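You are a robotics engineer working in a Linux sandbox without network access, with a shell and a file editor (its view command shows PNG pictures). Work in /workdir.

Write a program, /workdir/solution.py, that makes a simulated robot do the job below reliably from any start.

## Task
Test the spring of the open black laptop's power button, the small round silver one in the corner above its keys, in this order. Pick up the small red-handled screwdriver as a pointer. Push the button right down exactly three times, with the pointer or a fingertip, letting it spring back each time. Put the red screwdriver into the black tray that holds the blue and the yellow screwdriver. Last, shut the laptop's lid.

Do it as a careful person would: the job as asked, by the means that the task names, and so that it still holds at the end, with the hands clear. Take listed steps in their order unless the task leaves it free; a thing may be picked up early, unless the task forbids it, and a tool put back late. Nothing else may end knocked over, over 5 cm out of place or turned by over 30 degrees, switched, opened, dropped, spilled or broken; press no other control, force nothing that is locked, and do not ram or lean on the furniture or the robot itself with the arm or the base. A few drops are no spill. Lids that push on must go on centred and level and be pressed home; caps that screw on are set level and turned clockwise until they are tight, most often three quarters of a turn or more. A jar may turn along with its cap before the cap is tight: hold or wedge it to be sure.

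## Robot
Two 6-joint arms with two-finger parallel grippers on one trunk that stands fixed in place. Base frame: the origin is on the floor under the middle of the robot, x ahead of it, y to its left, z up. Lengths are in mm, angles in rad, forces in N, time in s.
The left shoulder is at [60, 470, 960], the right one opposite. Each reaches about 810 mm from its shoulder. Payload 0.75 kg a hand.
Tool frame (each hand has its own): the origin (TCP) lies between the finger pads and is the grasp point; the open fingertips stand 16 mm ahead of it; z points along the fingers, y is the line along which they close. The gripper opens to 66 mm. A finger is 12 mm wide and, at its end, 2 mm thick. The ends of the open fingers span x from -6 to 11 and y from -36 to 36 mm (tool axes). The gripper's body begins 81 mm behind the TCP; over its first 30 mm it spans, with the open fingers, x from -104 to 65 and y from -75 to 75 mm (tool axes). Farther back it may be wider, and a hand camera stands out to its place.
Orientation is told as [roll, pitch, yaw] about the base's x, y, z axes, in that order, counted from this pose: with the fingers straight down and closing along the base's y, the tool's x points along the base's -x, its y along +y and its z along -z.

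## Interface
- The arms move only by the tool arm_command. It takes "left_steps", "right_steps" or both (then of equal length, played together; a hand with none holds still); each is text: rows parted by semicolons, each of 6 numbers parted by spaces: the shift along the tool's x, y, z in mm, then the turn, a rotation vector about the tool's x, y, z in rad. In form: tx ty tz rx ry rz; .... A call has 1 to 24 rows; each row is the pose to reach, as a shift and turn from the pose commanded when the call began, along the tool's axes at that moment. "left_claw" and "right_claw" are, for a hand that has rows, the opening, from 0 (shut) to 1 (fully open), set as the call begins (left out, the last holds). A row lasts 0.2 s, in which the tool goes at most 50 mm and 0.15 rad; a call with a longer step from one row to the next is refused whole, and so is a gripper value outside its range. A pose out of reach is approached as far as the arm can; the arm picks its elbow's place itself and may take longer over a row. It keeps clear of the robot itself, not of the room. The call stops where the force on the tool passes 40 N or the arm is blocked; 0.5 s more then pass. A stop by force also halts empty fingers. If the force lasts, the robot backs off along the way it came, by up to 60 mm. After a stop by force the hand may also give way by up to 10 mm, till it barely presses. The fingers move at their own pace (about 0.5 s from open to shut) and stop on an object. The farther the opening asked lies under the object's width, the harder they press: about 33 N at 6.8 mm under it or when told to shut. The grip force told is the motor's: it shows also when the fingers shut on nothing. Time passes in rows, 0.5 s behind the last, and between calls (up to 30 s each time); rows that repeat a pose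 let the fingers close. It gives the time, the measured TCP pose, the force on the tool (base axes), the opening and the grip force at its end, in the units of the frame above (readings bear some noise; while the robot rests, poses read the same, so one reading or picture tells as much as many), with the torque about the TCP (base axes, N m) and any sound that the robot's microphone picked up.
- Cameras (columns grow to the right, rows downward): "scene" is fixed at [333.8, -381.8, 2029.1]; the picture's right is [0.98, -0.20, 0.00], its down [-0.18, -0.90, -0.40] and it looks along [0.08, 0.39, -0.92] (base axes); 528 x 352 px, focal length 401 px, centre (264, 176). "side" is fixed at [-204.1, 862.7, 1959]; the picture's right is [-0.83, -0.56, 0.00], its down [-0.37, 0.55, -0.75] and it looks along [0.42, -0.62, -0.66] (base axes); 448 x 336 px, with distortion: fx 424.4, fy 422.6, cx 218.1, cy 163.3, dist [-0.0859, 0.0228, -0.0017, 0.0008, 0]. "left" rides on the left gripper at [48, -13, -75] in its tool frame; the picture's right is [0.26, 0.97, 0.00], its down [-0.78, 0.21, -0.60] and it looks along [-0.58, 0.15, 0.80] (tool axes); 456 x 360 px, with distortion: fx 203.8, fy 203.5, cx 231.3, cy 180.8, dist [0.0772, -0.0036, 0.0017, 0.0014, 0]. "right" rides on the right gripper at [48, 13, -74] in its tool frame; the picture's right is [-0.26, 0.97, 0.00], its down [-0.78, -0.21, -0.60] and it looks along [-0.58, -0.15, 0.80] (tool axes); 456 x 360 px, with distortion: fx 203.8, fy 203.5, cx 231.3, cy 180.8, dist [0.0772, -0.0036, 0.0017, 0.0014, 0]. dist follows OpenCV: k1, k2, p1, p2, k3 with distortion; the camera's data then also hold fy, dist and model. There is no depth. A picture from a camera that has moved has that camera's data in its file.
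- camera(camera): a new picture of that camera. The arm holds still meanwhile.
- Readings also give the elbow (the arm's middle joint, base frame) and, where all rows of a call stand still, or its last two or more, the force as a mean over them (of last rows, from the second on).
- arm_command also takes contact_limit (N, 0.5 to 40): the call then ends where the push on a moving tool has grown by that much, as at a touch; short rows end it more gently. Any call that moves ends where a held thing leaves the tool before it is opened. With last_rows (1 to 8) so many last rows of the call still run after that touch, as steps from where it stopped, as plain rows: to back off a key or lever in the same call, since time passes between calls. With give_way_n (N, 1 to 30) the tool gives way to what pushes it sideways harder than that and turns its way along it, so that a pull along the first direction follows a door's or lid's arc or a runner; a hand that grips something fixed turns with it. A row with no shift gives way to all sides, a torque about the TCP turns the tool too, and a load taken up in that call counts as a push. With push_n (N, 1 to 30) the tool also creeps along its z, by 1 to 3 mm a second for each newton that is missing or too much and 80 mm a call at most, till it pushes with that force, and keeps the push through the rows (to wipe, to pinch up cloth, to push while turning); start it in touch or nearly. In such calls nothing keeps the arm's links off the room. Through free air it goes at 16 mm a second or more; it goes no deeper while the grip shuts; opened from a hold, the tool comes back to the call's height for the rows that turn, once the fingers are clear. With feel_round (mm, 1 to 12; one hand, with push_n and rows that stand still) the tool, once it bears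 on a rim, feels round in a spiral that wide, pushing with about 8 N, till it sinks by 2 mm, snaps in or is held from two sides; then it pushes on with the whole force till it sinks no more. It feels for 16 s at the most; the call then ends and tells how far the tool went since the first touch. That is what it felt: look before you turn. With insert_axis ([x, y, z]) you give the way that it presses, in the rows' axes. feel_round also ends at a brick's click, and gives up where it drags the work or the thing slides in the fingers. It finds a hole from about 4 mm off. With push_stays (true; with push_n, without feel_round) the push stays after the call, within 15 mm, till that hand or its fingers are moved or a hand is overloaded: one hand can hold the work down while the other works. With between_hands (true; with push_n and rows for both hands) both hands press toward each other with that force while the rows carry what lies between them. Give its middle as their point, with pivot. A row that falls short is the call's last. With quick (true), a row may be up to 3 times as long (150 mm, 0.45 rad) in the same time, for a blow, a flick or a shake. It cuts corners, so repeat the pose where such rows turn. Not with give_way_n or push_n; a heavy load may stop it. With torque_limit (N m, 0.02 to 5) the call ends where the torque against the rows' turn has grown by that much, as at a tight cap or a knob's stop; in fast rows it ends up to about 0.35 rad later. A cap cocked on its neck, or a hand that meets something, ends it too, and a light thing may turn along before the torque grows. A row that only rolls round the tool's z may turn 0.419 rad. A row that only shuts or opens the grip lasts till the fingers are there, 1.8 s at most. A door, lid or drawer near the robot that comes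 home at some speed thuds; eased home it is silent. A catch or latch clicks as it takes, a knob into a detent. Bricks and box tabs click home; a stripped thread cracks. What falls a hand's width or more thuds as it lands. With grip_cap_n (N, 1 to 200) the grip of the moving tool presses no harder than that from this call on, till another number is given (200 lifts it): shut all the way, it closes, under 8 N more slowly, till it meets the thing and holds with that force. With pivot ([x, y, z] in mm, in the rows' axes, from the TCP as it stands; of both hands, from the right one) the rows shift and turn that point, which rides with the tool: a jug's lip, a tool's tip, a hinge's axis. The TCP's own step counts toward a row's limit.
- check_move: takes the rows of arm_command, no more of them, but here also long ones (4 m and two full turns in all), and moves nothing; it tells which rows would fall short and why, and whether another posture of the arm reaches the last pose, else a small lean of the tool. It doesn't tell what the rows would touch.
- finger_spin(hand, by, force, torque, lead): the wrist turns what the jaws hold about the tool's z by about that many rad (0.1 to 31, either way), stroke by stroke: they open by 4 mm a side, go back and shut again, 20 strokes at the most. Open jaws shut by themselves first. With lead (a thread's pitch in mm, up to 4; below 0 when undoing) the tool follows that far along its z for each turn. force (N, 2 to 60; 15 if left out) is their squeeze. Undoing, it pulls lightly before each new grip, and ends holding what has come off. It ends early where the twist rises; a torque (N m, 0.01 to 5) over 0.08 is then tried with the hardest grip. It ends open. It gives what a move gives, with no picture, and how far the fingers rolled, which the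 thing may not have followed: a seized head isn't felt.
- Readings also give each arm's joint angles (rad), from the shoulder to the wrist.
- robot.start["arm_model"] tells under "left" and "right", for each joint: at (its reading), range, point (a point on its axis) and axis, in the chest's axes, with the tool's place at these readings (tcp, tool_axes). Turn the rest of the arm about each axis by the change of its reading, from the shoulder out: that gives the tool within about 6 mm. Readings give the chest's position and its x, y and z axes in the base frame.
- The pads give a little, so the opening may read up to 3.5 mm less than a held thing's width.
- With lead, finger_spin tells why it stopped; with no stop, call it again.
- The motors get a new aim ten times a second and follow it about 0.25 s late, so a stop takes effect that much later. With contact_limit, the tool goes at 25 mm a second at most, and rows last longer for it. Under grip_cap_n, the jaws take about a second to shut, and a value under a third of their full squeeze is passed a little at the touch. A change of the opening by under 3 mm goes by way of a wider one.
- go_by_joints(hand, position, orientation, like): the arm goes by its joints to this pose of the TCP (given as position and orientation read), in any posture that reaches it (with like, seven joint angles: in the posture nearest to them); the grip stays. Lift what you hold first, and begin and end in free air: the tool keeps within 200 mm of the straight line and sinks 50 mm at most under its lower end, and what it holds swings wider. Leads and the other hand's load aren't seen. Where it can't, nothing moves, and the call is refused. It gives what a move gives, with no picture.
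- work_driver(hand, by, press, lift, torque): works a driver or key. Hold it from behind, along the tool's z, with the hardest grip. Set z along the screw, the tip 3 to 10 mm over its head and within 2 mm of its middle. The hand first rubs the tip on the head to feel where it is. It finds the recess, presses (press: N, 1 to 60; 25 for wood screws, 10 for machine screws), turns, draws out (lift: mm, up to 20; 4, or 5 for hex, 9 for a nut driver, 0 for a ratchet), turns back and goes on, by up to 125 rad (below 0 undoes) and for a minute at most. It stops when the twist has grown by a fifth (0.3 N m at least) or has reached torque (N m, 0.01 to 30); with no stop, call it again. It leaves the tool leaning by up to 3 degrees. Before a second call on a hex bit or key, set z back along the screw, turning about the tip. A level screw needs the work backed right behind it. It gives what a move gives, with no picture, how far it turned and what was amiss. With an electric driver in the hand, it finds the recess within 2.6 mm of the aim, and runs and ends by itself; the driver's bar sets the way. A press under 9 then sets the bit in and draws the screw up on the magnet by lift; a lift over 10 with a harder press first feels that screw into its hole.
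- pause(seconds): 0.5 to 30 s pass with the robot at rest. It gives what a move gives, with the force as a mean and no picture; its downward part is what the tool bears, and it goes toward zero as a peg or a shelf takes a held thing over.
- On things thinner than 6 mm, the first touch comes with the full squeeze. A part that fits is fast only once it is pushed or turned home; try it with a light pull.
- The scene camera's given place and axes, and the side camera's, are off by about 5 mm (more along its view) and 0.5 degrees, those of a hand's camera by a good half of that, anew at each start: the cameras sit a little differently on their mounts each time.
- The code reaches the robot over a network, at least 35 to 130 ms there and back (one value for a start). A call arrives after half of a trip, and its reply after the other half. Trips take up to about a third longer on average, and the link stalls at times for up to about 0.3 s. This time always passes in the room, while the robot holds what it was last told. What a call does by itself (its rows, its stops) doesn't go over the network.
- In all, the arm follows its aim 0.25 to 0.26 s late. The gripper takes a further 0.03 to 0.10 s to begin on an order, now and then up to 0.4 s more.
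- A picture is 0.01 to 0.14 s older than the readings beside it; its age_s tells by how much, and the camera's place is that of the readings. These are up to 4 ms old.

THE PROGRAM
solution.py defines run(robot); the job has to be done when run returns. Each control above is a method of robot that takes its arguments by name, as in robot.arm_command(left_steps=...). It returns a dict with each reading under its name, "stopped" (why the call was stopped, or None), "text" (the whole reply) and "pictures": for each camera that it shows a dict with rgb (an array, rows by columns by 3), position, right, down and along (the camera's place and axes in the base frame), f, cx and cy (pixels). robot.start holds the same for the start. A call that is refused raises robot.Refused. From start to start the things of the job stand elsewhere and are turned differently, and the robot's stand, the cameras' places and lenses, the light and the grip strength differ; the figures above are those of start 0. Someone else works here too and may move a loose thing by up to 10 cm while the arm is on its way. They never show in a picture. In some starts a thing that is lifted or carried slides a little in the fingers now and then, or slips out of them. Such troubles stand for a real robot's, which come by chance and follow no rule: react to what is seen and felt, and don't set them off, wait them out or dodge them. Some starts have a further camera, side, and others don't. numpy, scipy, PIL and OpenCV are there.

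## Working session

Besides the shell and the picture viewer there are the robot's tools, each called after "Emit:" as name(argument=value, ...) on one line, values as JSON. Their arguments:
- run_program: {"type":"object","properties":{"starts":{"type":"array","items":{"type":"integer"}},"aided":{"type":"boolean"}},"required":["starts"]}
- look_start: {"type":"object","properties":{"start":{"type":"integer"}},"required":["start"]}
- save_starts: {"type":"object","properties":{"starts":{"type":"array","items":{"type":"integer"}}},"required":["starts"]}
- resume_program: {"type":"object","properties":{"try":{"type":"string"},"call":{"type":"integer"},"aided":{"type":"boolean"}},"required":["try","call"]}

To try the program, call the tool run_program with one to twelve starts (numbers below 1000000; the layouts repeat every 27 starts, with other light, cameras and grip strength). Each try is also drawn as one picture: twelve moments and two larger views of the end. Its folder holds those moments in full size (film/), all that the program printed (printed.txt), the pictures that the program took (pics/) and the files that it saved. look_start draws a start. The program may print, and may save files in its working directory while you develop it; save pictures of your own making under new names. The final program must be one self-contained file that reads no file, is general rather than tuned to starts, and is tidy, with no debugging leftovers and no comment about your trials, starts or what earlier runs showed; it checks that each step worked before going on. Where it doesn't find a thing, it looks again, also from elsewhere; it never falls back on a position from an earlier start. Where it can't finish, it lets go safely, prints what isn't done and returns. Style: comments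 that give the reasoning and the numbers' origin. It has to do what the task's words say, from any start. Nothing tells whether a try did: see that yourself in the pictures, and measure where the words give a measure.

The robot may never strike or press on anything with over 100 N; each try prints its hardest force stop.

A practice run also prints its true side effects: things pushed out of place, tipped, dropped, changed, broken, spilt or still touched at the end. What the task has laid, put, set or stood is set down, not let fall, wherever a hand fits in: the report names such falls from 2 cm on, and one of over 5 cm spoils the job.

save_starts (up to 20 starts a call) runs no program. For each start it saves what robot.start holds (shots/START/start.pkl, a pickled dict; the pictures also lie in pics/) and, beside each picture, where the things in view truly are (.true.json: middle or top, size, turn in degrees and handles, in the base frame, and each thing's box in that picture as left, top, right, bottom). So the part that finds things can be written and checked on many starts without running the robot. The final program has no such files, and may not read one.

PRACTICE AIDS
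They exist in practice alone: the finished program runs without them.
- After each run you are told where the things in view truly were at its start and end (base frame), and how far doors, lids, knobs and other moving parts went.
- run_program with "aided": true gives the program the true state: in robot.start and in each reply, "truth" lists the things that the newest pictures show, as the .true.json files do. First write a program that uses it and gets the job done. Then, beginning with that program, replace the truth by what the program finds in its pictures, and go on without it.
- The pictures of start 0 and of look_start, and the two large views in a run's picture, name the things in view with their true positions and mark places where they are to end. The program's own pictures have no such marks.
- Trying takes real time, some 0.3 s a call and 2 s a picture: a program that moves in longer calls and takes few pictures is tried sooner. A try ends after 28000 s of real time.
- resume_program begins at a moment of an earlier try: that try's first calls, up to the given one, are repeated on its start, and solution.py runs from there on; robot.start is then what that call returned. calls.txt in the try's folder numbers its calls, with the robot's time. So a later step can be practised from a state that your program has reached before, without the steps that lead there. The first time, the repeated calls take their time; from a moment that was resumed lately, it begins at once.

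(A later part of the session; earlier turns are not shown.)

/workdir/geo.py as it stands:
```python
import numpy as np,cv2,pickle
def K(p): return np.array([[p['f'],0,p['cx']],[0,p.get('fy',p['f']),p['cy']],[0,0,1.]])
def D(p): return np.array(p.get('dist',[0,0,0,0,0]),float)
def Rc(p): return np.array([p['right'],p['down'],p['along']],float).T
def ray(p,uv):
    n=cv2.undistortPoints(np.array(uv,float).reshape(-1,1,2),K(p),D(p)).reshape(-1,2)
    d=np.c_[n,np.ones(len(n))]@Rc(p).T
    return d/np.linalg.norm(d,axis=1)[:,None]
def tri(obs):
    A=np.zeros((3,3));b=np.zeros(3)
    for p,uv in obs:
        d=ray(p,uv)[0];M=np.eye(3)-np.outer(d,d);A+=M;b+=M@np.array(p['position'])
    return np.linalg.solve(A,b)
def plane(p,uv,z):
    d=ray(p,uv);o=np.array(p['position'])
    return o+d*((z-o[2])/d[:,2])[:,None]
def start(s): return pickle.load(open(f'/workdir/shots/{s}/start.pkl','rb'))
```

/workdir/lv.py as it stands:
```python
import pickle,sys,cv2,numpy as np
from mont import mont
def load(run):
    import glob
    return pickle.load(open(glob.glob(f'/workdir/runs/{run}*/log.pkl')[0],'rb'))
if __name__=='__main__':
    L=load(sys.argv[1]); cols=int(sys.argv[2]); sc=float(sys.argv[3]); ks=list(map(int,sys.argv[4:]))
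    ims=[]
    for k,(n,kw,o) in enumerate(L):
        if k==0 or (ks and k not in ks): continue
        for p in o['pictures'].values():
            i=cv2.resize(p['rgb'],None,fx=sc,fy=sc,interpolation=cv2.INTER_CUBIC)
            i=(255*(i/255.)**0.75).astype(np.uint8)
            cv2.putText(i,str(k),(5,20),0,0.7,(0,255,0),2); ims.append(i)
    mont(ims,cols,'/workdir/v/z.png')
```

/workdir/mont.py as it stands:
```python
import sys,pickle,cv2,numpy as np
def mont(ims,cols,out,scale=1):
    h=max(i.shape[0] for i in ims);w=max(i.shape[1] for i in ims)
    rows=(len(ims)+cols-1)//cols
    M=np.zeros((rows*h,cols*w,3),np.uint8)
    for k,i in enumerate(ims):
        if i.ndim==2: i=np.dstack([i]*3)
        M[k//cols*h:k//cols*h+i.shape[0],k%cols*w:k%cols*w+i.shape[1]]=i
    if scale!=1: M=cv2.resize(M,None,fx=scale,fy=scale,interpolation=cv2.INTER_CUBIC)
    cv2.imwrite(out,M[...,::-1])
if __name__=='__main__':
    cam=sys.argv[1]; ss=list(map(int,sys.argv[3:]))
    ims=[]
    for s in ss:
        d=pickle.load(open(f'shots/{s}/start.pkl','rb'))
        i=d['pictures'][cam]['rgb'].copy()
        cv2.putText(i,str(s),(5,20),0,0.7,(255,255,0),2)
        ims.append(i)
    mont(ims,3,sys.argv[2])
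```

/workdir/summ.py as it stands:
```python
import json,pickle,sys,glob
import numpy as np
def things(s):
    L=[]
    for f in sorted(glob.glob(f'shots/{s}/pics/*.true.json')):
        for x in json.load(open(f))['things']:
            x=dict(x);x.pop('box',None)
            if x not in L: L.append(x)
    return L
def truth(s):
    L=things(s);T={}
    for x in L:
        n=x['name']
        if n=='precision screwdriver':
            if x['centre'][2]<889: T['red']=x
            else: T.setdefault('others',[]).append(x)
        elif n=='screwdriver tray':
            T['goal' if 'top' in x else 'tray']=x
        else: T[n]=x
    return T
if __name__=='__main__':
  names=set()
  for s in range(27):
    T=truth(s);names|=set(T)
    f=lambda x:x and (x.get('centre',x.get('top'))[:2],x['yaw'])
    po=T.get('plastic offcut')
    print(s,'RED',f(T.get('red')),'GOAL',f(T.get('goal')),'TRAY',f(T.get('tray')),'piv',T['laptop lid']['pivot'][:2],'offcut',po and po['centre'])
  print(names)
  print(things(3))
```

Emit:
run_program(starts=[9], aided=true)

```text
start 9: the program ran to its end; ended at 165 s after 101 calls; force stops 1, the hardest at 40 N; side effects: antenna lead on the floor; antenna lead on the floor; laptop was pushed out of place; antenna lead was pushed out of place; laptop was dropped, not set down; picture: runs/009_start9/film.png
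truly, at the start (base frame, mm): precision screwdriver middle [460.0, -433.0, 887.0], turned -123.0 degrees; screwdriver tray top [482.0, -241.0, 884.0], turned -90.0 degrees; laptop lid middle [483.0, 50.0, 1017.0], turned to 85.3 degrees (shut 0.0, open 120.0); scrubbing brush middle [447.0, 550.0, 922.0], turned 0.0 degrees; vice jaw middle [360.0, 740.0, 950.0], slid to 0.0 (shut 0.0, open 80.0); vice screw bar middle [285.0, 740.0, 926.0], turned to 0.0 degrees (shut 0.0, open -200.0); precision screwdriver middle [480.0, -279.0, 891.0], turned -93.0 degrees; screwdriver tray middle [482.0, -241.0, 900.0], turned -93.0 degrees; spray bottle trigger middle [595.0, 748.0, 1105.0], turned to -0.0 degrees (shut 0.0, open 20.0); memory board middle [539.0, 291.0, 881.0], turned 2.0 degrees; precision screwdriver middle [483.0, -227.0, 891.0], turned -93.0 degrees
truly, at the end (base frame, mm): precision screwdriver middle [481.0, -251.0, 891.0], turned -92.0 degrees; screwdriver tray top [483.0, -238.0, 884.0], turned -90.0 degrees; laptop lid middle [608.0, 394.0, 129.0], turned to -0.0 degrees (shut 0.0, open 120.0); repair mat middle [522.0, 40.0, 881.0], turned -106.0 degrees; memory board middle [539.0, 291.0, 881.0], turned 2.0 degrees; precision screwdriver middle [480.0, -271.0, 891.0], turned -93.0 degrees; screwdriver tray middle [483.0, -238.0, 900.0], turned -94.0 degrees; precision screwdriver middle [484.0, -210.0, 891.0], turned 87.0 degrees; contact strip middle [669.0, 101.0, 890.0], turned 41.0 degrees; ribbon offcut middle [663.0, 41.0, 897.0], turned 107.0 degrees; magnet ring middle [686.0, 176.0, 898.0], turned -104.0 degrees; disk actuator arm middle [668.0, 246.0, 881.0], turned -90.0 degrees; board fragment middle [650.0, -550.0, 884.0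], turned -90.0 degrees; ribbon offcut middle [670.0, 37.0, 896.0], turned 42.0 degrees; usb socket middle [687.0, 202.0, 889.0], turned -98.0 degrees; plastic offcut middle [577.0, -198.0, 922.0], turned -147.0 degrees
truly, parts that move: laptop lid turns from 0 (shut) to 120 (open) degrees: 85.3 at the start, -0 to 85.3 on the way, -0 at the end; vice jaw slides from 0 (shut) to 80 (open) mm: 0 at the start, 0 to 0 on the way, 0 at the end; vice screw bar turns from 0 (shut) to -200 (open) degrees: 0 at the start, 0 to 0 on the way, 0 at the end; spray bottle trigger turns from 0 (shut) to 20 (open) degrees: -0 at the start, -0 to -0 on the way, -0 at the end; disk eraser switch turns from -22 (shut) to 22 (open) degrees: -22 at the start, -22 to -22 on the way, -22 at the end; disk eraser drawer slides from 0 (shut) to 125 (open) mm: 0 at the start, 0 to 0 on the way, 0 at the end; laptop power button slides from 0 (shut) to 1 (open) mm: -0 at the start, -0 to 1.1 on the way, -0 at the end
stroke 924.80 4.64 4 [-4.7, -1.6, 8.8]
[55]    stroke 924.70 9.40 4 [-1.1, -0.2, 12.5]
[56]    stroke 924.60 13.96 4 [-2.2, -1.9, 14.2]
[56] pressed 4 t=86 at [472.3 -59.5 924.6] err [  4.    3.4 -18. ] ang 2.6 qerr [  0  50 -33 -54  -2  73] bias [ 3  5 -8  9  8  8] F [-2.2, -1.9, 14.2] gap 12.1
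[59] lifted 4 t=90 at [471.1 -61.1 935. ] err [  2.8   1.8 -17.6] ang 1.9 qerr [  2  40 -17 -11  -8  20] bias [ 3  5 -8  9  8  8] F [13.4, 10.1, -6.8] gap 12.1
[60] travel right 4 -23.46
[65] tray 50 t=107 at [ 441.  -249.8  949.9] err [0.5 0.9 0.2] ang 0.3 qerr [  0   8 -11   1   8  -3] bias [ 3  3 -2  7  0  2] F [3.1, 2.9, 9.5] gap 11.9
[67] tray 18 t=109 at [ 439.9 -250.6  916.8] err [-0.6  0.1 -0.9] ang 0.3 qerr [0 1 0 1 0 3] bias [ 3  3 -2  7  0  2] F [5.2, 3.1, 6.5] gap 11.9
[70]    stroke 900.30 1.07 4 [-4.7, -5.0, 3.6]
[71]    stroke 900.10 5.87 4 [-9.8, -6.4, 6.5]
[72]    stroke 900.00 9.12 4 [-12.6, -8.0, 10.4]
[72] down t=115 at [ 439.1 -251.   900. ] err [-1.4 -0.3  0.3] ang 0.8 qerr [  4   6 -10  -3  17   2] bias [ 3  2  0  7 -3  2] F [-12.6, -8.0, 10.4] gap 11.9
[76] travel right 2 -5.40
[77] travel left 2 -19.04
[81] behind t=135 at [ 536.5  185.2 1058.2] err [-1.1  1.5 -1.7] ang 0.6 qerr [ 0 -3  6 10 -2 -3] bias [ 0  0 -3 -8  2  2] F [-18.0, 6.1, -3.0] gap 0.0
[83] arc 70 t=139 at [ 442.   181.4 1066.1] err [2.  3.8 1.4] ang 0.9 qerr [ 7 -5 -1  8 -1  6] bias [ 0  0 -3 -8  2  2] F [19.7, -4.0, 3.3] gap 0.0
[85] arc 35 t=143 at [ 363.7  174.6 1018.9] err [-1.3  1.7  4.4] ang 1.0 qerr [  1 -15   4   5  -2   5] bias [ 0  0 -3 -8  2  2] F [14.7, -3.6, 2.6] gap 0.0
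[87] arc 6 t=147 at [333.6 172.3 951. ] err [-0.4  1.4  5.1] ang 0.5 qerr [  0 -17  -4  23  -2 -26] bias [ 0  0 -3 -8  2  2] F [2.1, 1.6, 6.8] gap 0.0
[89]    stroke 944.60 3.26 4 [-0.1, -0.2, 5.4]
[90]    stroke 938.10 1.90 4 [-3.1, 2.4, 4.3]
[91]    stroke 934.20 2.35 4 [-4.4, 0.6, 3.3]
[92]    stroke 930.80 2.91 4 [-2.9, 2.0, 6.7]
[93]    stroke 930.30 5.80 4 [-9.7, 3.5, 9.3]
[94]    stroke 930.30 8.47 4 [-3.9, 3.9, 14.6]
[95]    stroke 928.20 9.72 4 [-10.6, 5.0, 15.2]
[96]    stroke 923.50 10.17 4 [-8.3, 0.9, 17.5]
[97]    !! stopped in row 4 (left hand): the force on the tool passed its limit at 40 N (the readings are from after the stop); the commanded pose is now the measured one ['heard: thud, thud']
[97] closed t=160 at [322.8 169.3 908. ] err [ -9.4  -1.5 -22.3] ang 6.5 qerr [-13  66 -30  82  36 -90] bias [ 0  0 -3 -8  2  2] F [-6.6, 3.2, 2.1] gap 0.0
[99]    !! None ['heard: click']
```

View /workdir/runs/009_start9/film.png

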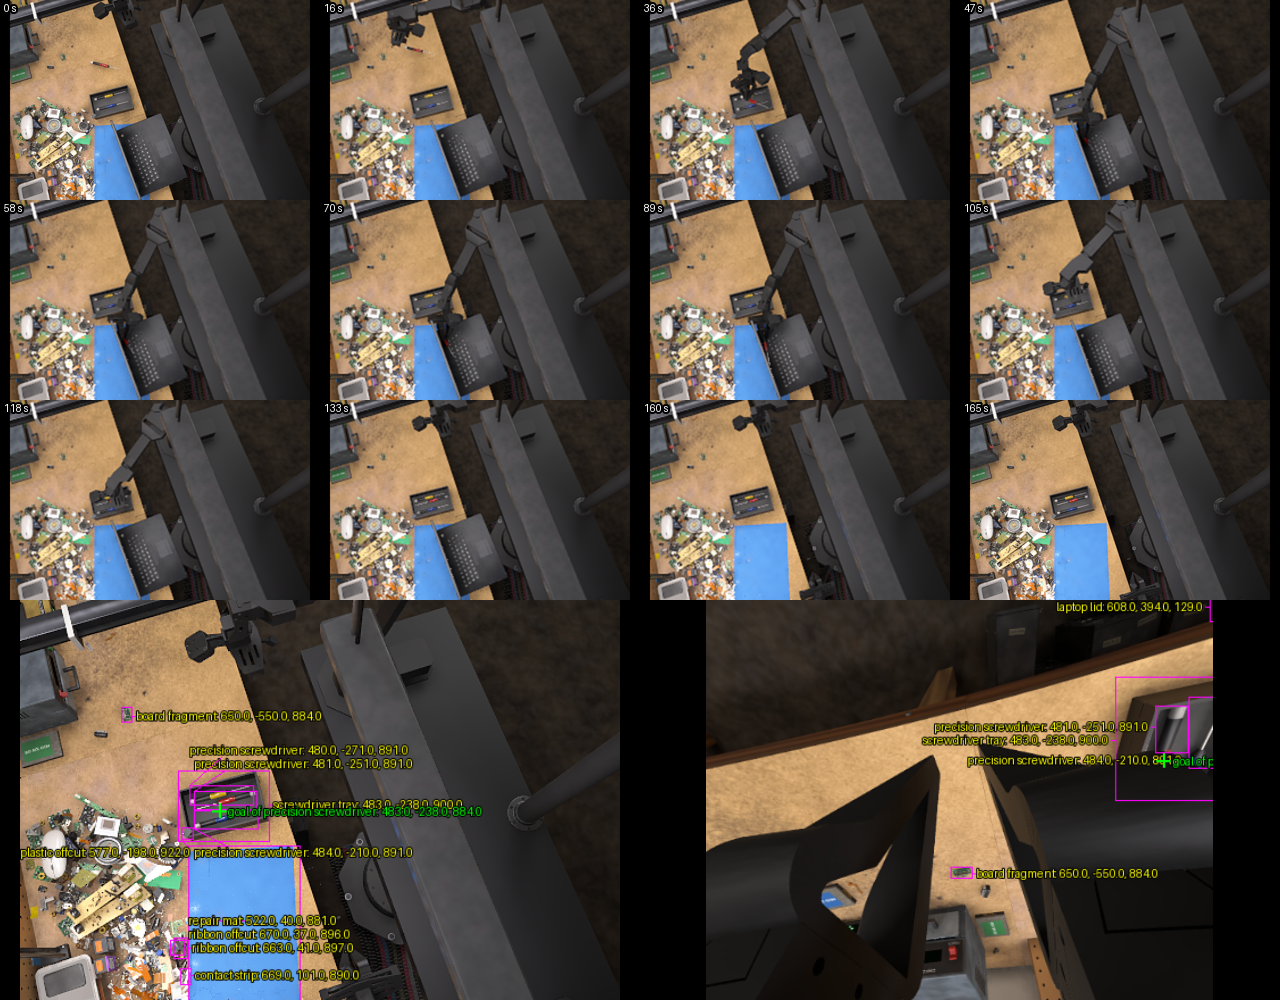

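```bash
cd /workdir && head -60 runs/009_start9/printed.txt; python3 lv.py 009 6 0.7
```

```text
[1] grip True (35.00 0 0 0) 5.07
[1] travel right 2 -86.43
[5] grip True (35.00 0 0 0) 0.01
[5] homing 100 0.00 0.00 t=11 at [ 493.4 -456.2  997. ] err [-1.8 -0.3  1. ] ang 0.1 qerr [-1 -5  2  0  2 -3] bias [ 1  2 -1  0 -1  1] F [-16.9, -1.1, -4.0] gap 29.9
[7] grip True (35.00 0 0 0) 0.39
[7] homing 30 88.28 0.00 t=13 at [ 493.2 -455.7  927.5] err [-2.   0.2  1.5] ang 0.3 qerr [ 1 -8  8 -2 -3 -1] bias [ 1  5 -4  0  0  1] F [4.0, 0.6, 6.1] gap 29.9
[9] grip True (35.00 0 0 0) 0.01
[9] homing 100 0.00 0.00 t=16 at [ 502.2 -541.7  995.4] err [-0.   2.2 -0.6] ang 0.5 qerr [ 2 -1  3  7 -4 -4] bias [ 0  5 -5  0  2  3] F [-20.7, 3.9, -7.4] gap 29.9
[11] grip True (35.00 0 0 0) 0.01
[11] homing 30 0.00 0.00 t=18 at [ 502.4 -542.   927.2] err [0.2 1.9 1.2] ang 0.5 qerr [ 2 -2 -2  7  0  5] bias [ 0  6 -4 -3  2  3] F [3.0, -0.1, 5.9] gap 29.9
[13] grip True (35.00 0 0 0) 0.00
[13] homing 12 0.00 0.00 t=20 at [ 500.6 -543.7  909.3] err [-1.6  0.2  1.3] ang 0.2 qerr [ 0 -3  2  0  3 -2] bias [ 0  7 -5 -3  1  3] F [6.1, -1.0, 6.6] gap 29.9
[15]    stroke 896.30 0.80 0 [-4.9, 0.7, 5.9]
[16]    stroke 896.10 5.60 0 [-8.8, 2.1, 11.3]
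[17]    stroke 895.90 10.13 0 [-9.4, 1.7, 16.2]
[17] down t=26 at [ 501.7 -543.8  895.9] err [-0.5  0.1 -0.1] ang 0.7 qerr [ 0  5 -6  2  9  5] bias [ 0  7 -5 -3  1  3] F [-9.4, 1.7, 16.2] gap 29.7
[19] shut t=27 at [ 504.8 -537.9  895.8] err [ 2.6  6.  -0.2] ang 0.6 qerr [ 11   7 -10   9   2   7] bias [ 0  7 -5 -3  1  3] F [-7.5, 4.3, 12.9] gap 11.9
[22] pointer (60 30 -30 9.08)
[22] travel right 3 -0.71
[26] approach 55 t=41 at [ 446.2 -108.6  982.6] err [-0.9 -3.1 -3.5] ang 0.7 qerr [-2 -2  9 -9 -7 -3] bias [ 0  7 -7  6  7  0] F [-11.0, -9.2, 0.9] gap 11.9
[28] approach 20 t=43 at [460.8 -80.8 960.9] err [ 0.2 -2.4 -3.7] ang 0.3 qerr [ -5   5   6  11   2 -22] bias [  2   5 -10   1   6   8] F [-12.3, -10.2, 2.5] gap 11.9
[30] approach 0 t=45 at [469.1 -63.4 952.8] err [ 0.8 -0.5  0.2] ang 0.5 qerr [ -2   0  -5 -20  -3  25] bias [ 3  5 -8  9  8  8] F [-12.8, -10.8, 1.3] gap 11.9
[32]    stroke 947.70 -0.23 0 [-13.1, -9.8, 1.8]
[33]    !! None ['heard: click']
[33]    stroke 943.30 -2.11 1 [-13.5, -9.8, 3.5]
[34]    stroke 943.10 2.71 1 [-6.4, -7.5, 7.3]
[35]    stroke 942.90 7.04 1 [-6.9, -6.4, 8.5]
[36]    stroke 942.20 9.77 1 [-8.7, -6.6, 9.5]
[37]    stroke 941.60 13.11 1 [-3.7, -4.2, 13.4]
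[37] pressed 1 t=54 at [472.  -59.4 941.6] err [ 3.7  3.5 -1. ] ang 1.1 qerr [  2  17 -29 -58  -5  76] bias [ 3  5 -8  9  8  8] F [-3.7, -4.2, 13.4] gap 12.1
[40] lifted 1 t=58 at [471.6 -60.5 954.2] err [3.3 2.4 1.6] ang 0.7 qerr [  2   7 -17  -7  -7  20] bias [ 3  5 -8  9  8  8] F [15.3, 9.4, -7.1] gap 12.1
[41]    stroke 947.20 -2.37 1 [-1.2, 0.7, 4.3]
[42]    !! None ['heard: click']
[42]    stroke 941.80 0.10 2 [-4.5, -0.9, 5.5]
[43]    stroke 941.60 4.34 2 [-3.5, -1.7, 8.6]
[44]    stroke 941.10 7.75 2 [-7.6, -4.6, 10.2]
[45]    stroke 940.00 10.27 2 [-9.2, -3.9, 11.1]
[45] pressed 2 t=68 at [471.6 -59.5 940. ] err [ 3.3  3.4 -2.6] ang 1.2 qerr [  2  19 -31 -68  -5  81] bias [ 3  5 -8  9  8  8] F [-9.2, -3.9, 11.1] gap 12.1
[48] lifted 2 t=72 at [471.2 -61.  950.2] err [ 2.9  1.9 -2.4] ang 0.6 qerr [  0  14 -20 -27  -3  34] bias [ 3  5 -8  9  8  8] F [7.8, 9.7, -7.8] gap 11.9
[49]    stroke 942.10 -4.29 2 [-3.2, -0.4, 5.3]
[50]    !! None ['heard: click']
[50]    stroke 939.30 1.78 3 [-6.2, -4.5, 8.7]
[51]    stroke 938.90 6.07 3 [-2.2, -2.5, 9.3]
[52]    stroke 937.50 9.02 3 [-9.1, -4.6, 8.8]
[53]    !! None ['heard: click']
[53]    stroke 926.20 1.82 4 [-4.9, -4.5, 7.6]
[54]    stroke 924.80 4.64 4 [-4.7, -1.6, 8.8]
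[55]    stroke 924.70 9.40 4 [-1.1, -0.2, 12.5]
[56]    stroke 924.60 13.96 4 [-2.2, -1.9, 14.2]
[56] pressed 4 t=86 at [472.3 -59.5 924.6] err [  4.    3.4 -18. ] ang 2.6 qerr [  0  50 -33 -54  -2  73] bias [ 3  5 -8  9  8  8] F [-2.2, -1.9, 14.2] gap 12.1
[59] lifted 4 t=90 at [471.1 -61.1 935. ] err [  2.8   1.8 -17.6] ang 1.9 qerr [  2  40 -17 -11  -8  20] bias [ 3  5 -8  9  8  8] F [13.4, 10.1, -6.8] gap 12.1
[60] travel right 4 -23.46
[65] tray 50 t=107 at [ 441.  -249.8  949.9] err [0.5 0.9 0.2] ang 0.3 qerr [  0   8 -11   1   8  -3] bias [ 3  3 -2  7  0  2] F [3.1, 2.9, 9.5] gap 11.9
[67] tray 18 t=109 at [ 439.9 -250.6  916.8] err [-0.6  0.1 -0.9] ang 0.3 qerr [0 1 0 1 0 3] bias [ 3  3 -2  7  0  2] F [5.2, 3.1, 6.5] gap 11.9
[70]    stroke 900.30 1.07 4 [-4.7, -5.0, 3.6]
[71]    stroke 900.10 5.87 4 [-9.8, -6.4, 6.5]
[72]    stroke 900.00 9.12 4 [-12.6, -8.0, 10.4]
[72] down t=115 at [ 439.1 -251.   900. ] err [-1.4 -0.3  0.3] ang 0.8 qerr [  4   6 -10  -3  17   2] bias [ 3  2  0  7 -3  2] F [-12.6, -8.0, 10.4] gap 11.9
[76] travel right 2 -5.40
[77] travel left 2 -19.04
```

View /workdir/v/z.png

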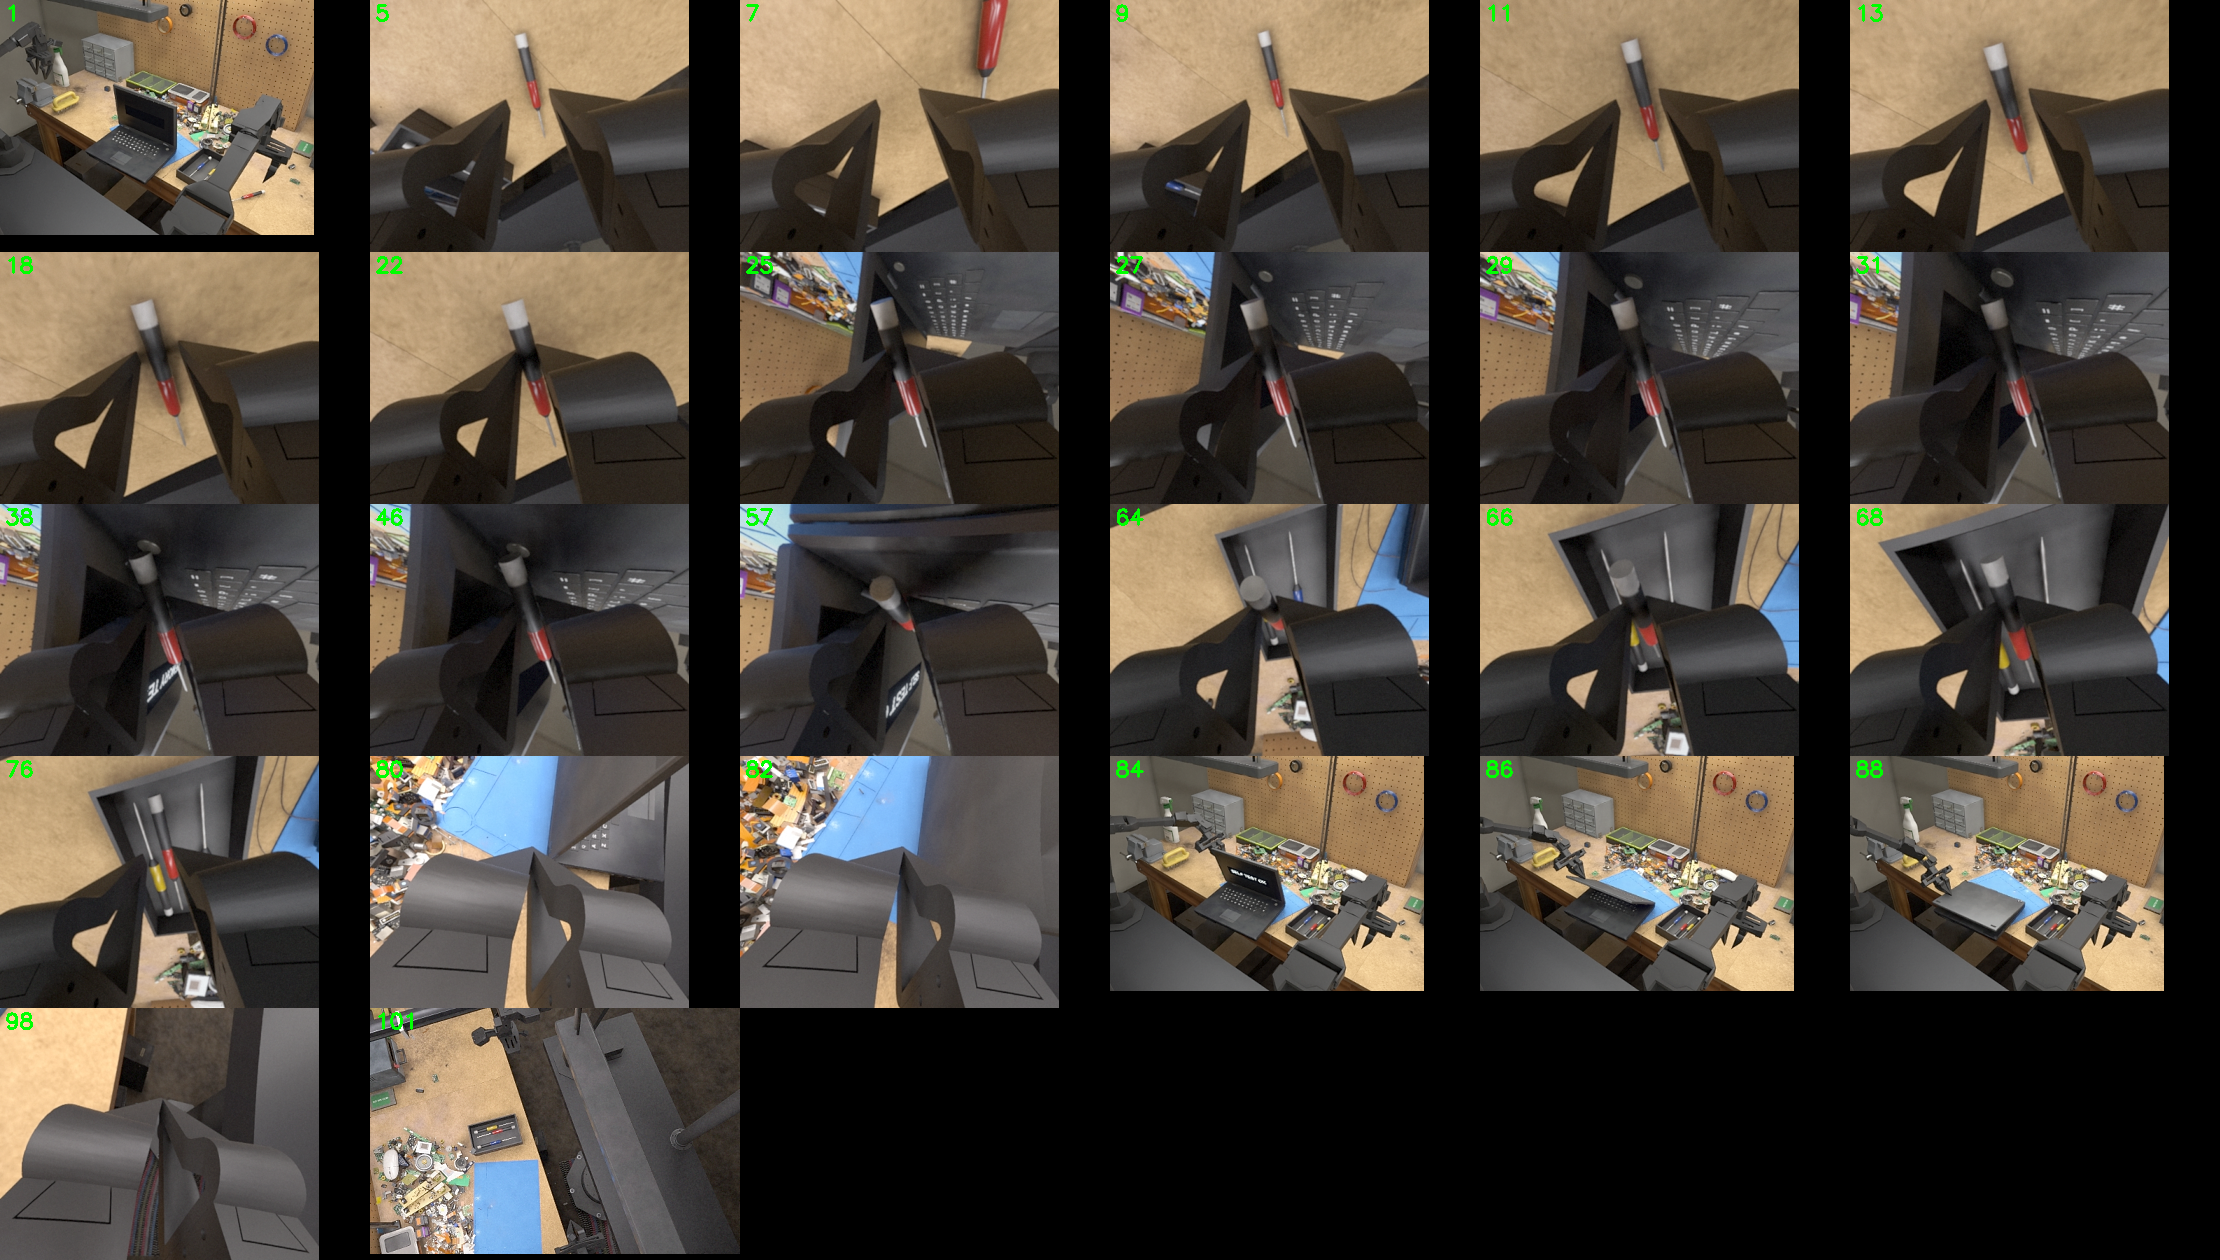

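```bash
cd /workdir && cat > t6.py <<'E'
exec(''.join(open(f'src/{f}.py').read() for f in('a_head',)))
from geo import *
from summ import truth
from mont import mont
ims=[]
for s in (0,9,12,19,22,14,26,8):
    p=start(s)['pictures']['scene'];piv=truth(s)['laptop lid']['pivot']
    xs=np.arange(-300,200,1.5)+piv[0];ys=np.arange(-600,400,1.5)+piv[1]
    X,Y=np.meshgrid(xs,ys);P=np.dstack([X,Y,np.full_like(X,880)]).reshape(-1,3)
    c=(P-p['position'])@Rc(p);uv=cv2.projectPoints(c,np.zeros(3),np.zeros(3),K(p),D(p))[0].reshape(*X.shape,2).astype(np.float32)
    i=cv2.remap(p['rgb'],uv,None,cv2.INTER_LINEAR)
    for dx in(0,-100,-150): i[::6,int((300+dx)/1.5)]=(255,0,0)
    ims.append(i[::-1].copy())
mont(ims,8,'v/z.png',0.75)
E
python3 t6.py
```

```text
(no output)
```

View /workdir/v/z.png

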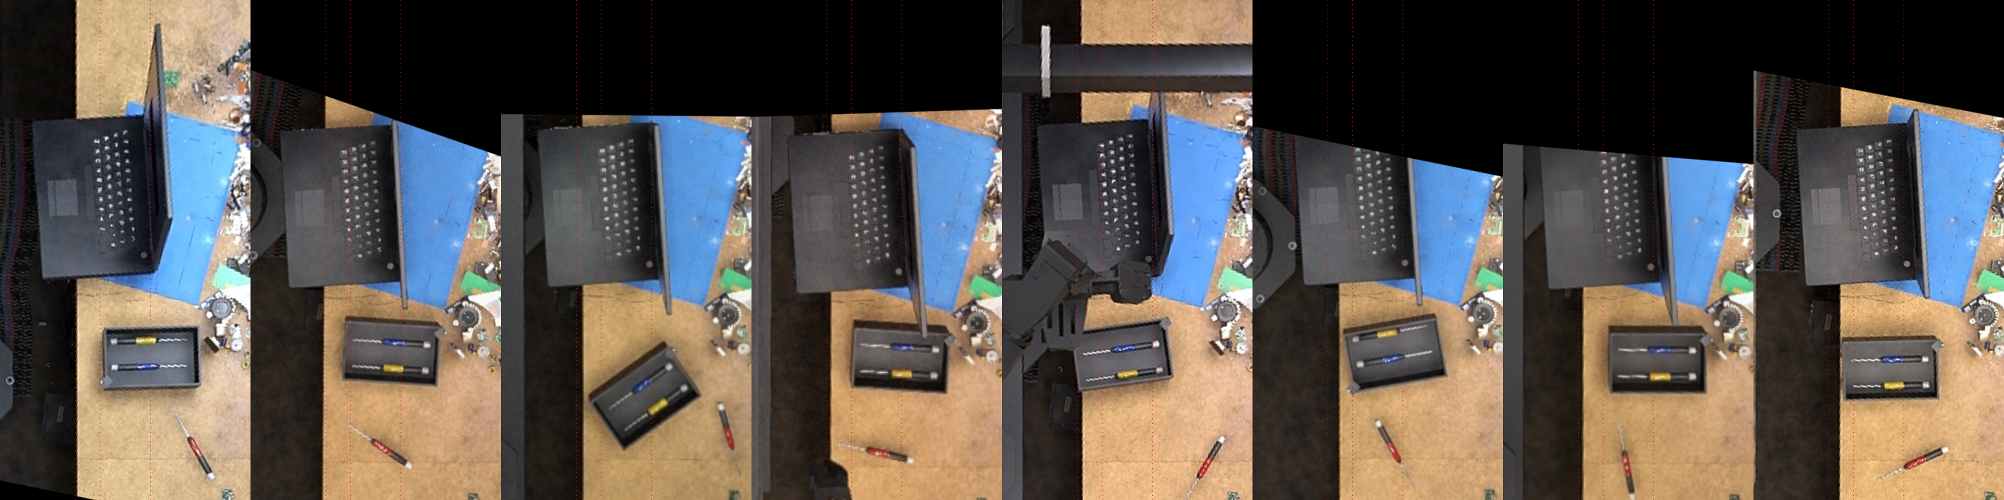

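```bash
cd /workdir && python3 - <<'E'
from lv import *
L=load('009')
ims=[]
for k in (1,84,86,88):
    ims.append(cv2.resize(L[k][2]['pictures']['side']['rgb'][80:290,70:330],None,fx=3.2,fy=3.2,interpolation=cv2.INTER_CUBIC))
mont(ims,2,'v/z.png')
for k in range(76,102):
    o=L[k][2]
    print(k,L[k][0],[(t['name'],t['centre'],t.get('yaw'),t.get('tilt'),t.get('now'),t.get('pivot')) for t in o.get('truth',[]) if 'laptop' in t['name']])
E
```

```text
76 camera [('laptop lid', [483.0, 49.0, 1017.0], None, None, 85.2, [489.0, 50.0, 910.0])]
77 arm_command [('laptop lid', [483.0, 49.0, 1017.0], None, None, 85.2, [489.0, 50.0, 910.0])]
78 arm_command [('laptop lid', [483.0, 49.0, 1017.0], None, None, 85.2, [489.0, 50.0, 910.0])]
79 arm_command [('laptop lid', [483.0, 49.0, 1017.0], None, None, 85.2, [489.0, 50.0, 910.0])]
80 camera [('laptop lid', [483.0, 49.0, 1017.0], None, None, 85.2, [489.0, 50.0, 910.0])]
81 arm_command [('laptop lid', [483.0, 49.0, 1017.0], None, None, 85.2, [489.0, 50.0, 910.0])]
82 camera [('laptop lid', [483.0, 49.0, 1017.0], None, None, 85.2, [489.0, 50.0, 910.0])]
83 arm_command [('laptop lid', [449.0, 53.0, 1015.0], None, None, 72.9, [482.0, 55.0, 913.0]), ('laptop', [377.0, 44.0, 893.0], -84.0, 2, None, None)]
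84 camera [('laptop lid', [449.0, 53.0, 1015.0], None, None, 72.9, [482.0, 55.0, 913.0]), ('laptop', [377.0, 44.0, 893.0], -84.0, 2, None, None)]
85 arm_command [('laptop lid', [396.0, 47.0, 978.0], None, None, 37.8, [481.0, 56.0, 913.0]), ('laptop', [376.0, 44.0, 893.0], -84.0, 2, None, None)]
86 camera [('laptop lid', [396.0, 47.0, 978.0], None, None, 37.8, [481.0, 56.0, 913.0]), ('laptop', [376.0, 44.0, 893.0], -84.0, 2, None, None)]
87 arm_command [('laptop lid', [375.0, 44.0, 927.0], None, None, 8.0, [481.0, 56.0, 913.0]), ('laptop', [376.0, 44.0, 893.0], -84.0, 2, None, None)]
88 camera [('laptop lid', [375.0, 44.0, 927.0], None, None, 8.0, [481.0, 56.0, 913.0]), ('laptop', [376.0, 44.0, 893.0], -84.0, 2, None, None)]
89 arm_command [('laptop lid', [374.0, 44.0, 922.0], None, None, 5.6, [481.0, 56.0, 913.0]), ('laptop', [376.0, 44.0, 893.0], -84.0, 2, None, None)]
90 arm_command [('laptop lid', [374.0, 44.0, 917.0], None, None, 2.9, [481.0, 56.0, 913.0]), ('laptop', [376.0, 44.0, 893.0], -84.0, 2, None, None)]
91 arm_command [('laptop lid', [374.0, 44.0, 914.0], None, None, 1.4, [481.0, 56.0, 913.0]), ('laptop', [376.0, 44.0, 893.0], -84.0, 2, None, None)]
92 arm_command [('laptop lid', [374.0, 44.0, 912.0], None, None, -0.0, [481.0, 56.0, 913.0]), ('laptop', [376.0, 44.0, 893.0], -84.0, 2, None, None)]
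93 arm_command [('laptop lid', [374.0, 44.0, 912.0], None, None, -0.0, [481.0, 56.0, 913.0]), ('laptop', [376.0, 44.0, 893.0], -84.0, 2, None, None)]
94 arm_command [('laptop lid', [374.0, 44.0, 912.0], None, None, -0.0, [481.0, 56.0, 913.0]), ('laptop', [376.0, 44.0, 893.0], -84.0, 2, None, None)]
95 arm_command [('laptop lid', [370.0, 44.0, 913.0], None, None, -0.0, [476.0, 56.0, 926.0]), ('laptop', [374.0, 44.0, 896.0], -84.0, 8, None, None)]
96 arm_command [('laptop lid', [363.0, 44.0, 916.0], None, None, -0.0, [463.0, 56.0, 952.0]), ('laptop', [371.0, 44.0, 900.0], -84.0, 21, None, None)]
97 arm_command [('laptop lid', [308.0, 278.0, 244.0], None, None, 0.0, [257.0, 244.0, 333.0])]
98 camera [('laptop lid', [437.0, 379.0, 233.0], None, None, -0.0, [438.0, 399.0, 339.0])]
99 arm_command [('laptop lid', [608.0, 394.0, 129.0], None, None, -0.0, [659.0, 299.0, 127.0])]
100 arm_command [('laptop lid', [608.0, 394.0, 129.0], None, None, -0.0, [659.0, 299.0, 127.0])]
101 camera [('laptop lid', [608.0, 394.0, 129.0], None, None, -0.0, [659.0, 299.0, 127.0])]
```

View /workdir/v/z.png

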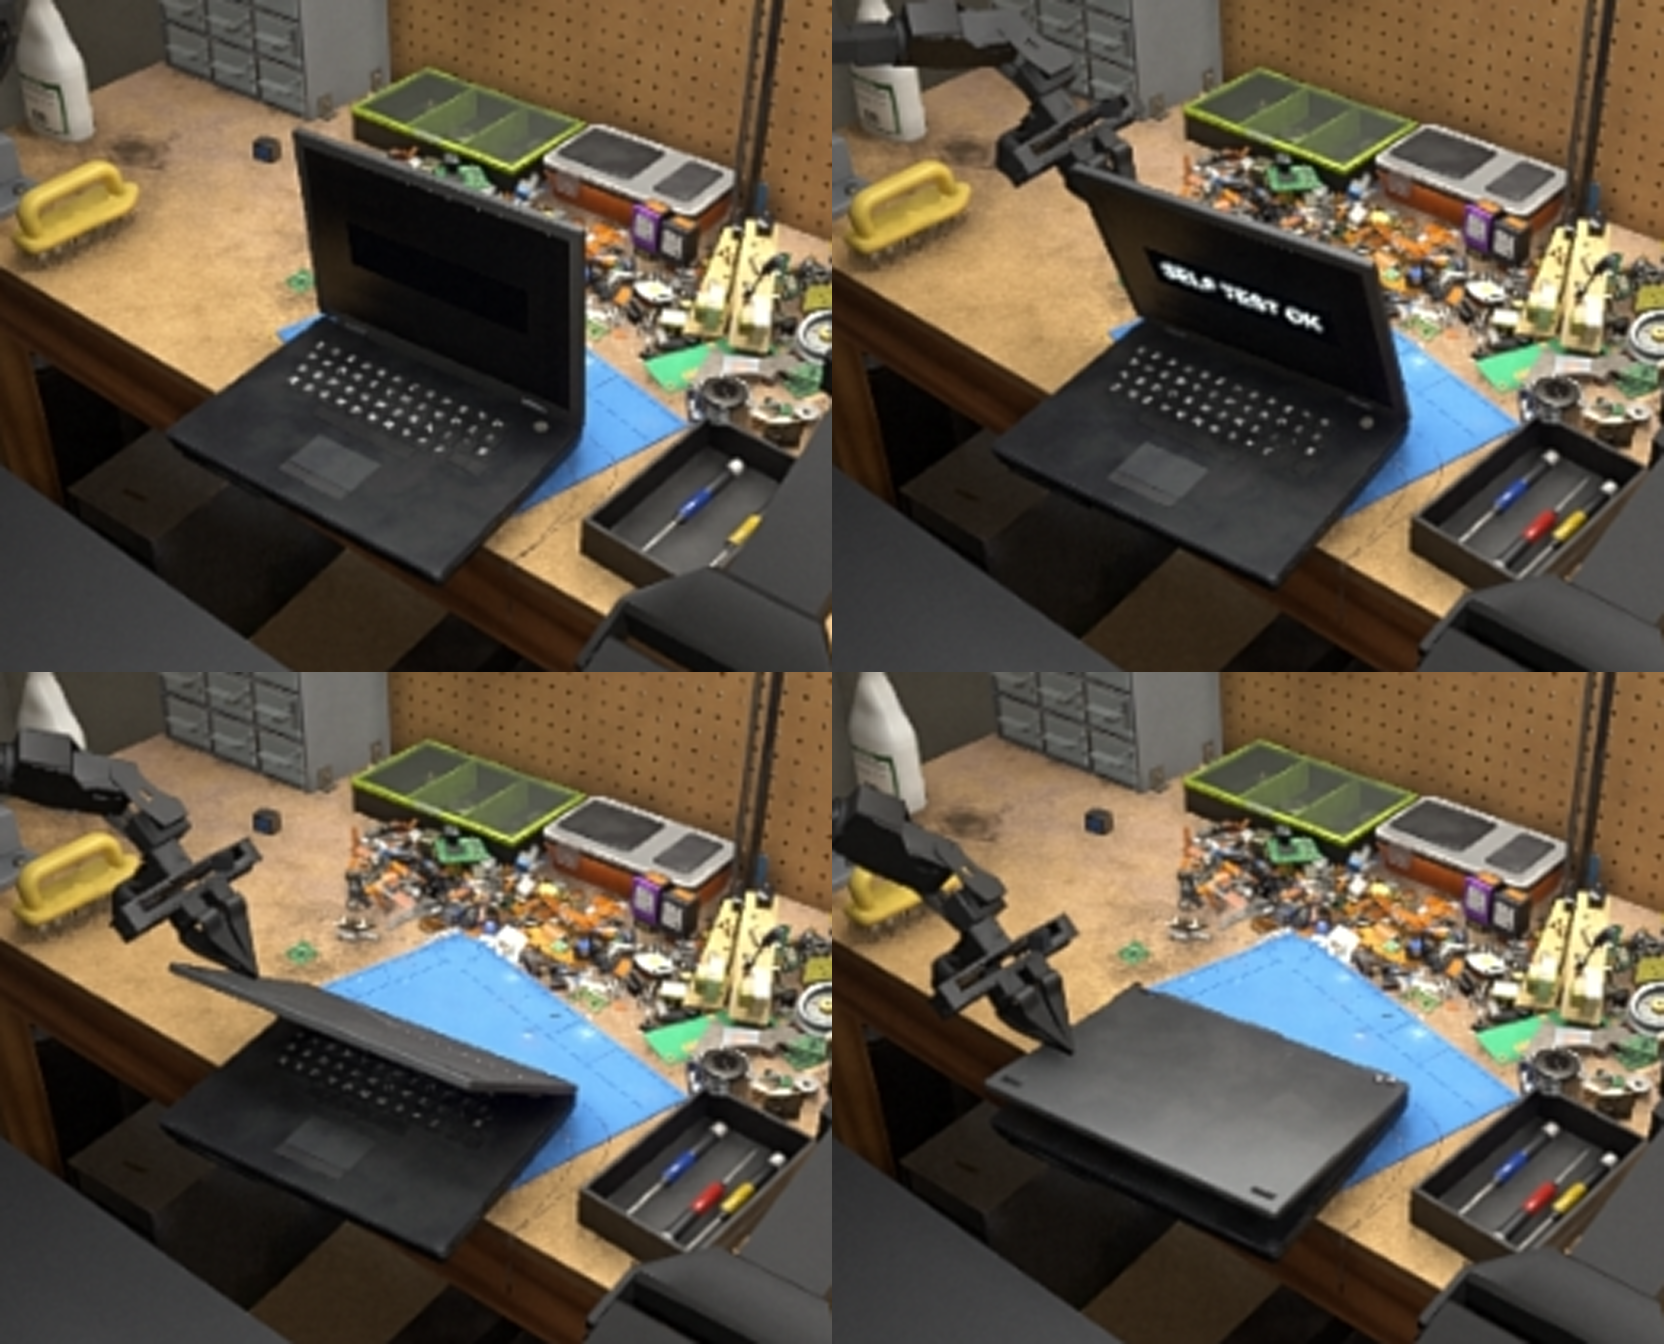

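```bash
cd /workdir && python3 - <<'E'
from summ import *
seen=set()
for s in range(40):
    T=truth(s)
    for k in T:
        if k not in seen or k=='laptop' and s<14: print(s,T[k] if k!='others' else '')
        seen.add(k)
from lv import *
L=load('009')
for k in list(range(78,98)):
    o=L[k][2]
    if 'left_position' in o: print(k,o['left_position'],o['left_force'],o['left_torque'])
for k in (0,84,101):
  for t in L[k][2]['truth']:
    if t['name'] in('laptop','repair mat','antenna lead'): print(k,t)
E
cat start0/pics/000_scene.json | head -40
```

```text
0 {'name': 'precision screwdriver', 'centre': [631.0, -293.0, 887.0], 'size': [13.0, 154.0, 13.0], 'yaw': -150.0, 'tilt': 0, 'foot_top_z': [880.0, 893.0]}
0 {'name': 'screwdriver tray', 'top': [544.0, -124.0, 884.0], 'size': [104.0, 174.0], 'yaw': 95.0}
0 {'name': 'laptop lid', 'centre': [533.0, 200.0, 1017.0], 'handles': [[525.0, 199.0, 1127.0]], 'moves': 'turns', 'axis': [-0.06, 1.0, 0.0], 'pivot': [540.0, 200.0, 910.0], 'now': 85.3, 'shut_open': [0.0, 120.0]}
0 {'name': 'edge connector strip', 'centre': [498.0, 391.0, 881.0], 'size': [31.0, 4.0, 2.0], 'yaw': -114.0, 'tilt': 0, 'foot_top_z': [880.0, 882.0]}
0 {'name': 'scrubbing brush', 'centre': [497.0, 700.0, 922.0], 'size': [163.0, 63.0, 84.0], 'yaw': 0.0, 'tilt': 0, 'foot_top_z': [880.0, 964.0], 'handles': [[487.0, 700.0, 955.0]]}
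0 {'name': 'memory board', 'centre': [589.0, 441.0, 881.0], 'size': [36.0, 31.0, 2.0], 'yaw': 2.0, 'tilt': 0, 'foot_top_z': [880.0, 882.0]}
0 {'name': 'laptop', 'centre': [434.0, 193.0, 894.0], 'size': [310.0, 224.0, 22.0], 'yaw': -86.0, 'tilt': 0, 'foot_top_z': [883.0, 905.0]}
0 {'name': 'plastic offcut', 'centre': [453.0, -174.0, 922.0], 'size': [22.0, 17.0, 5.0], 'yaw': 40.0, 'tilt': 0, 'foot_top_z': [919.0, 924.0]}
0 {'name': 'coax socket', 'centre': [638.0, 420.0, 885.0], 'size': [22.0, 10.0, 11.0], 'yaw': -76.0, 'tilt': 0, 'foot_top_z': [880.0, 891.0]}
1 {'name': 'vice jaw', 'centre': [360.0, 740.0, 950.0], 'moves': 'slides', 'axis': [-1.0, 0.0, 0.0], 'now': 0.0, 'shut_open': [0.0, 80.0]}
1 {'name': 'vice screw bar', 'centre': [285.0, 740.0, 926.0], 'handles': [[283.0, 740.0, 926.0]], 'moves': 'turns', 'axis': [-1.0, 0.0, 0.0], 'pivot': [301.0, 740.0, 926.0], 'now': 0.0, 'shut_open': [0.0, -200.0]}
1 
1 {'name': 'screwdriver tray', 'centre': [482.0, -241.0, 900.0], 'size': [116.0, 186.0, 40.0], 'yaw': -93.0, 'tilt': 0, 'foot_top_z': [880.0, 919.0]}
1 {'name': 'antenna lead', 'centre': [392.0, -137.0, 870.0], 'corners': [[462.0, -125.0, 884.0], [471.0, -108.0, 891.0], [344.0, -139.0, 868.0], [344.0, -139.0, 868.0]], 'top_z': 891.0}
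2 {'name': 'board fragment', 'centre': [650.0, -500.0, 884.0], 'size': [36.0, 19.0, 9.0], 'yaw': -90.0, 'tilt': 0, 'foot_top_z': [880.0, 889.0]}
5 {'name': 'spray bottle trigger', 'centre': [595.0, 748.0, 1105.0], 'handles': [[595.0, 741.0, 1100.0]], 'moves': 'turns', 'axis': [1.0, 0.0, 0.0], 'pivot': [595.0, 752.0, 1128.0], 'now': -0.0, 'shut_open': [0.0, 20.0]}
6 {'name': 'laptop', 'centre': [384.0, 143.0, 894.0], 'size': [310.0, 224.0, 22.0], 'yaw': -86.0, 'tilt': 0, 'foot_top_z': [883.0, 905.0]}
10 {'name': 'laptop', 'centre': [434.0, 193.0, 894.0], 'size': [310.0, 224.0, 22.0], 'yaw': -86.0, 'tilt': 0, 'foot_top_z': [883.0, 905.0]}
19 {'name': 'spray bottle', 'centre': [545.0, 735.0, 1015.0], 'size': [111.0, 58.0, 270.0], 'yaw': 90.0, 'tilt': 0, 'foot_top_z': [880.0, 1150.0]}
19 {'name': 'salvaged transformer', 'centre': [660.0, 470.0, 892.0], 'size': [30.0, 26.0, 24.0], 'yaw': -78.0, 'tilt': 0, 'foot_top_z': [880.0, 904.0]}
22 {'name': 'shielded socket', 'centre': [633.0, 352.0, 888.0], 'size': [11.0, 15.0, 10.0], 'yaw': 93.0, 'tilt': 90, 'foot_top_z': [883.0, 894.0]}
78 [484.5, 311.1, 1083.5] [-13.0, 2.5, -3.8] [0.2, 0.34, -0.31]
79 [532.0, 269.4, 1057.2] [-15.3, 2.6, -3.3] [0.15, 0.25, -0.32]
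81 [536.5, 185.2, 1058.2] [-18.0, 6.1, -3.0] [-0.07, 0.31, -0.34]
83 [442.0, 181.4, 1066.1] [19.7, -4.0, 3.3] [0.19, 0.25, -0.43]
85 [363.7, 174.6, 1018.9] [14.7, -3.6, 2.6] [0.07, 0.23, -0.4]
87 [333.6, 172.3, 951.0] [2.1, 1.6, 6.8] [-0.04, 0.22, -0.35]
89 [333.0, 172.4, 944.6] [-0.1, -0.2, 5.4] [-0.03, 0.08, -0.04]
90 [332.4, 173.0, 938.1] [-3.1, 2.4, 4.3] [0.06, -0.03, -0.14]
91 [332.2, 172.9, 934.2] [-4.4, 0.6, 3.3] [-0.05, 0.0, 0.03]
92 [332.4, 172.2, 930.8] [-2.9, 2.0, 6.7] [0.02, -0.03, -0.04]
93 [333.1, 170.9, 930.3] [-9.7, 3.5, 9.3] [0.1, -0.27, 0.23]
94 [333.5, 170.1, 930.3] [-3.9, 3.9, 14.6] [-0.19, 0.2, -0.42]
95 [333.4, 169.0, 928.2] [-10.6, 5.0, 15.2] [-0.02, -0.25, 0.34]
96 [330.4, 167.7, 923.5] [-8.3, 0.9, 17.5] [0.07, -0.31, 0.21]
97 [322.8, 169.3, 908.0] [-6.6, 3.2, 2.1] [-0.21, 0.31, -0.22]
84 {'name': 'laptop', 'centre': [377.0, 44.0, 893.0], 'size': [310.0, 224.0, 22.0], 'yaw': -84.0, 'tilt': 2, 'foot_top_z': [877.0, 910.0]}
84 {'name': 'repair mat', 'centre': [522.0, 40.0, 881.0], 'size': [356.0, 242.0, 3.0], 'yaw': -106.0, 'tilt': 0, 'foot_top_z': [880.0, 883.0]}
101 {'name': 'repair mat', 'centre': [522.0, 40.0, 881.0], 'size': [356.0, 242.0, 3.0], 'yaw': -106.0, 'tilt': 0, 'foot_top_z': [880.0, 883.0]}
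{"position": [333.8, -381.8, 2029.1], "right": [0.9796, -0.2011, 0.0], "down": [-0.1842, -0.8971, -0.4017], "along": [0.0808, 0.3935, -0.9158], "f": 401.3, "cx": 264.0, "cy": 176.0, "age_s": 0.102}
```

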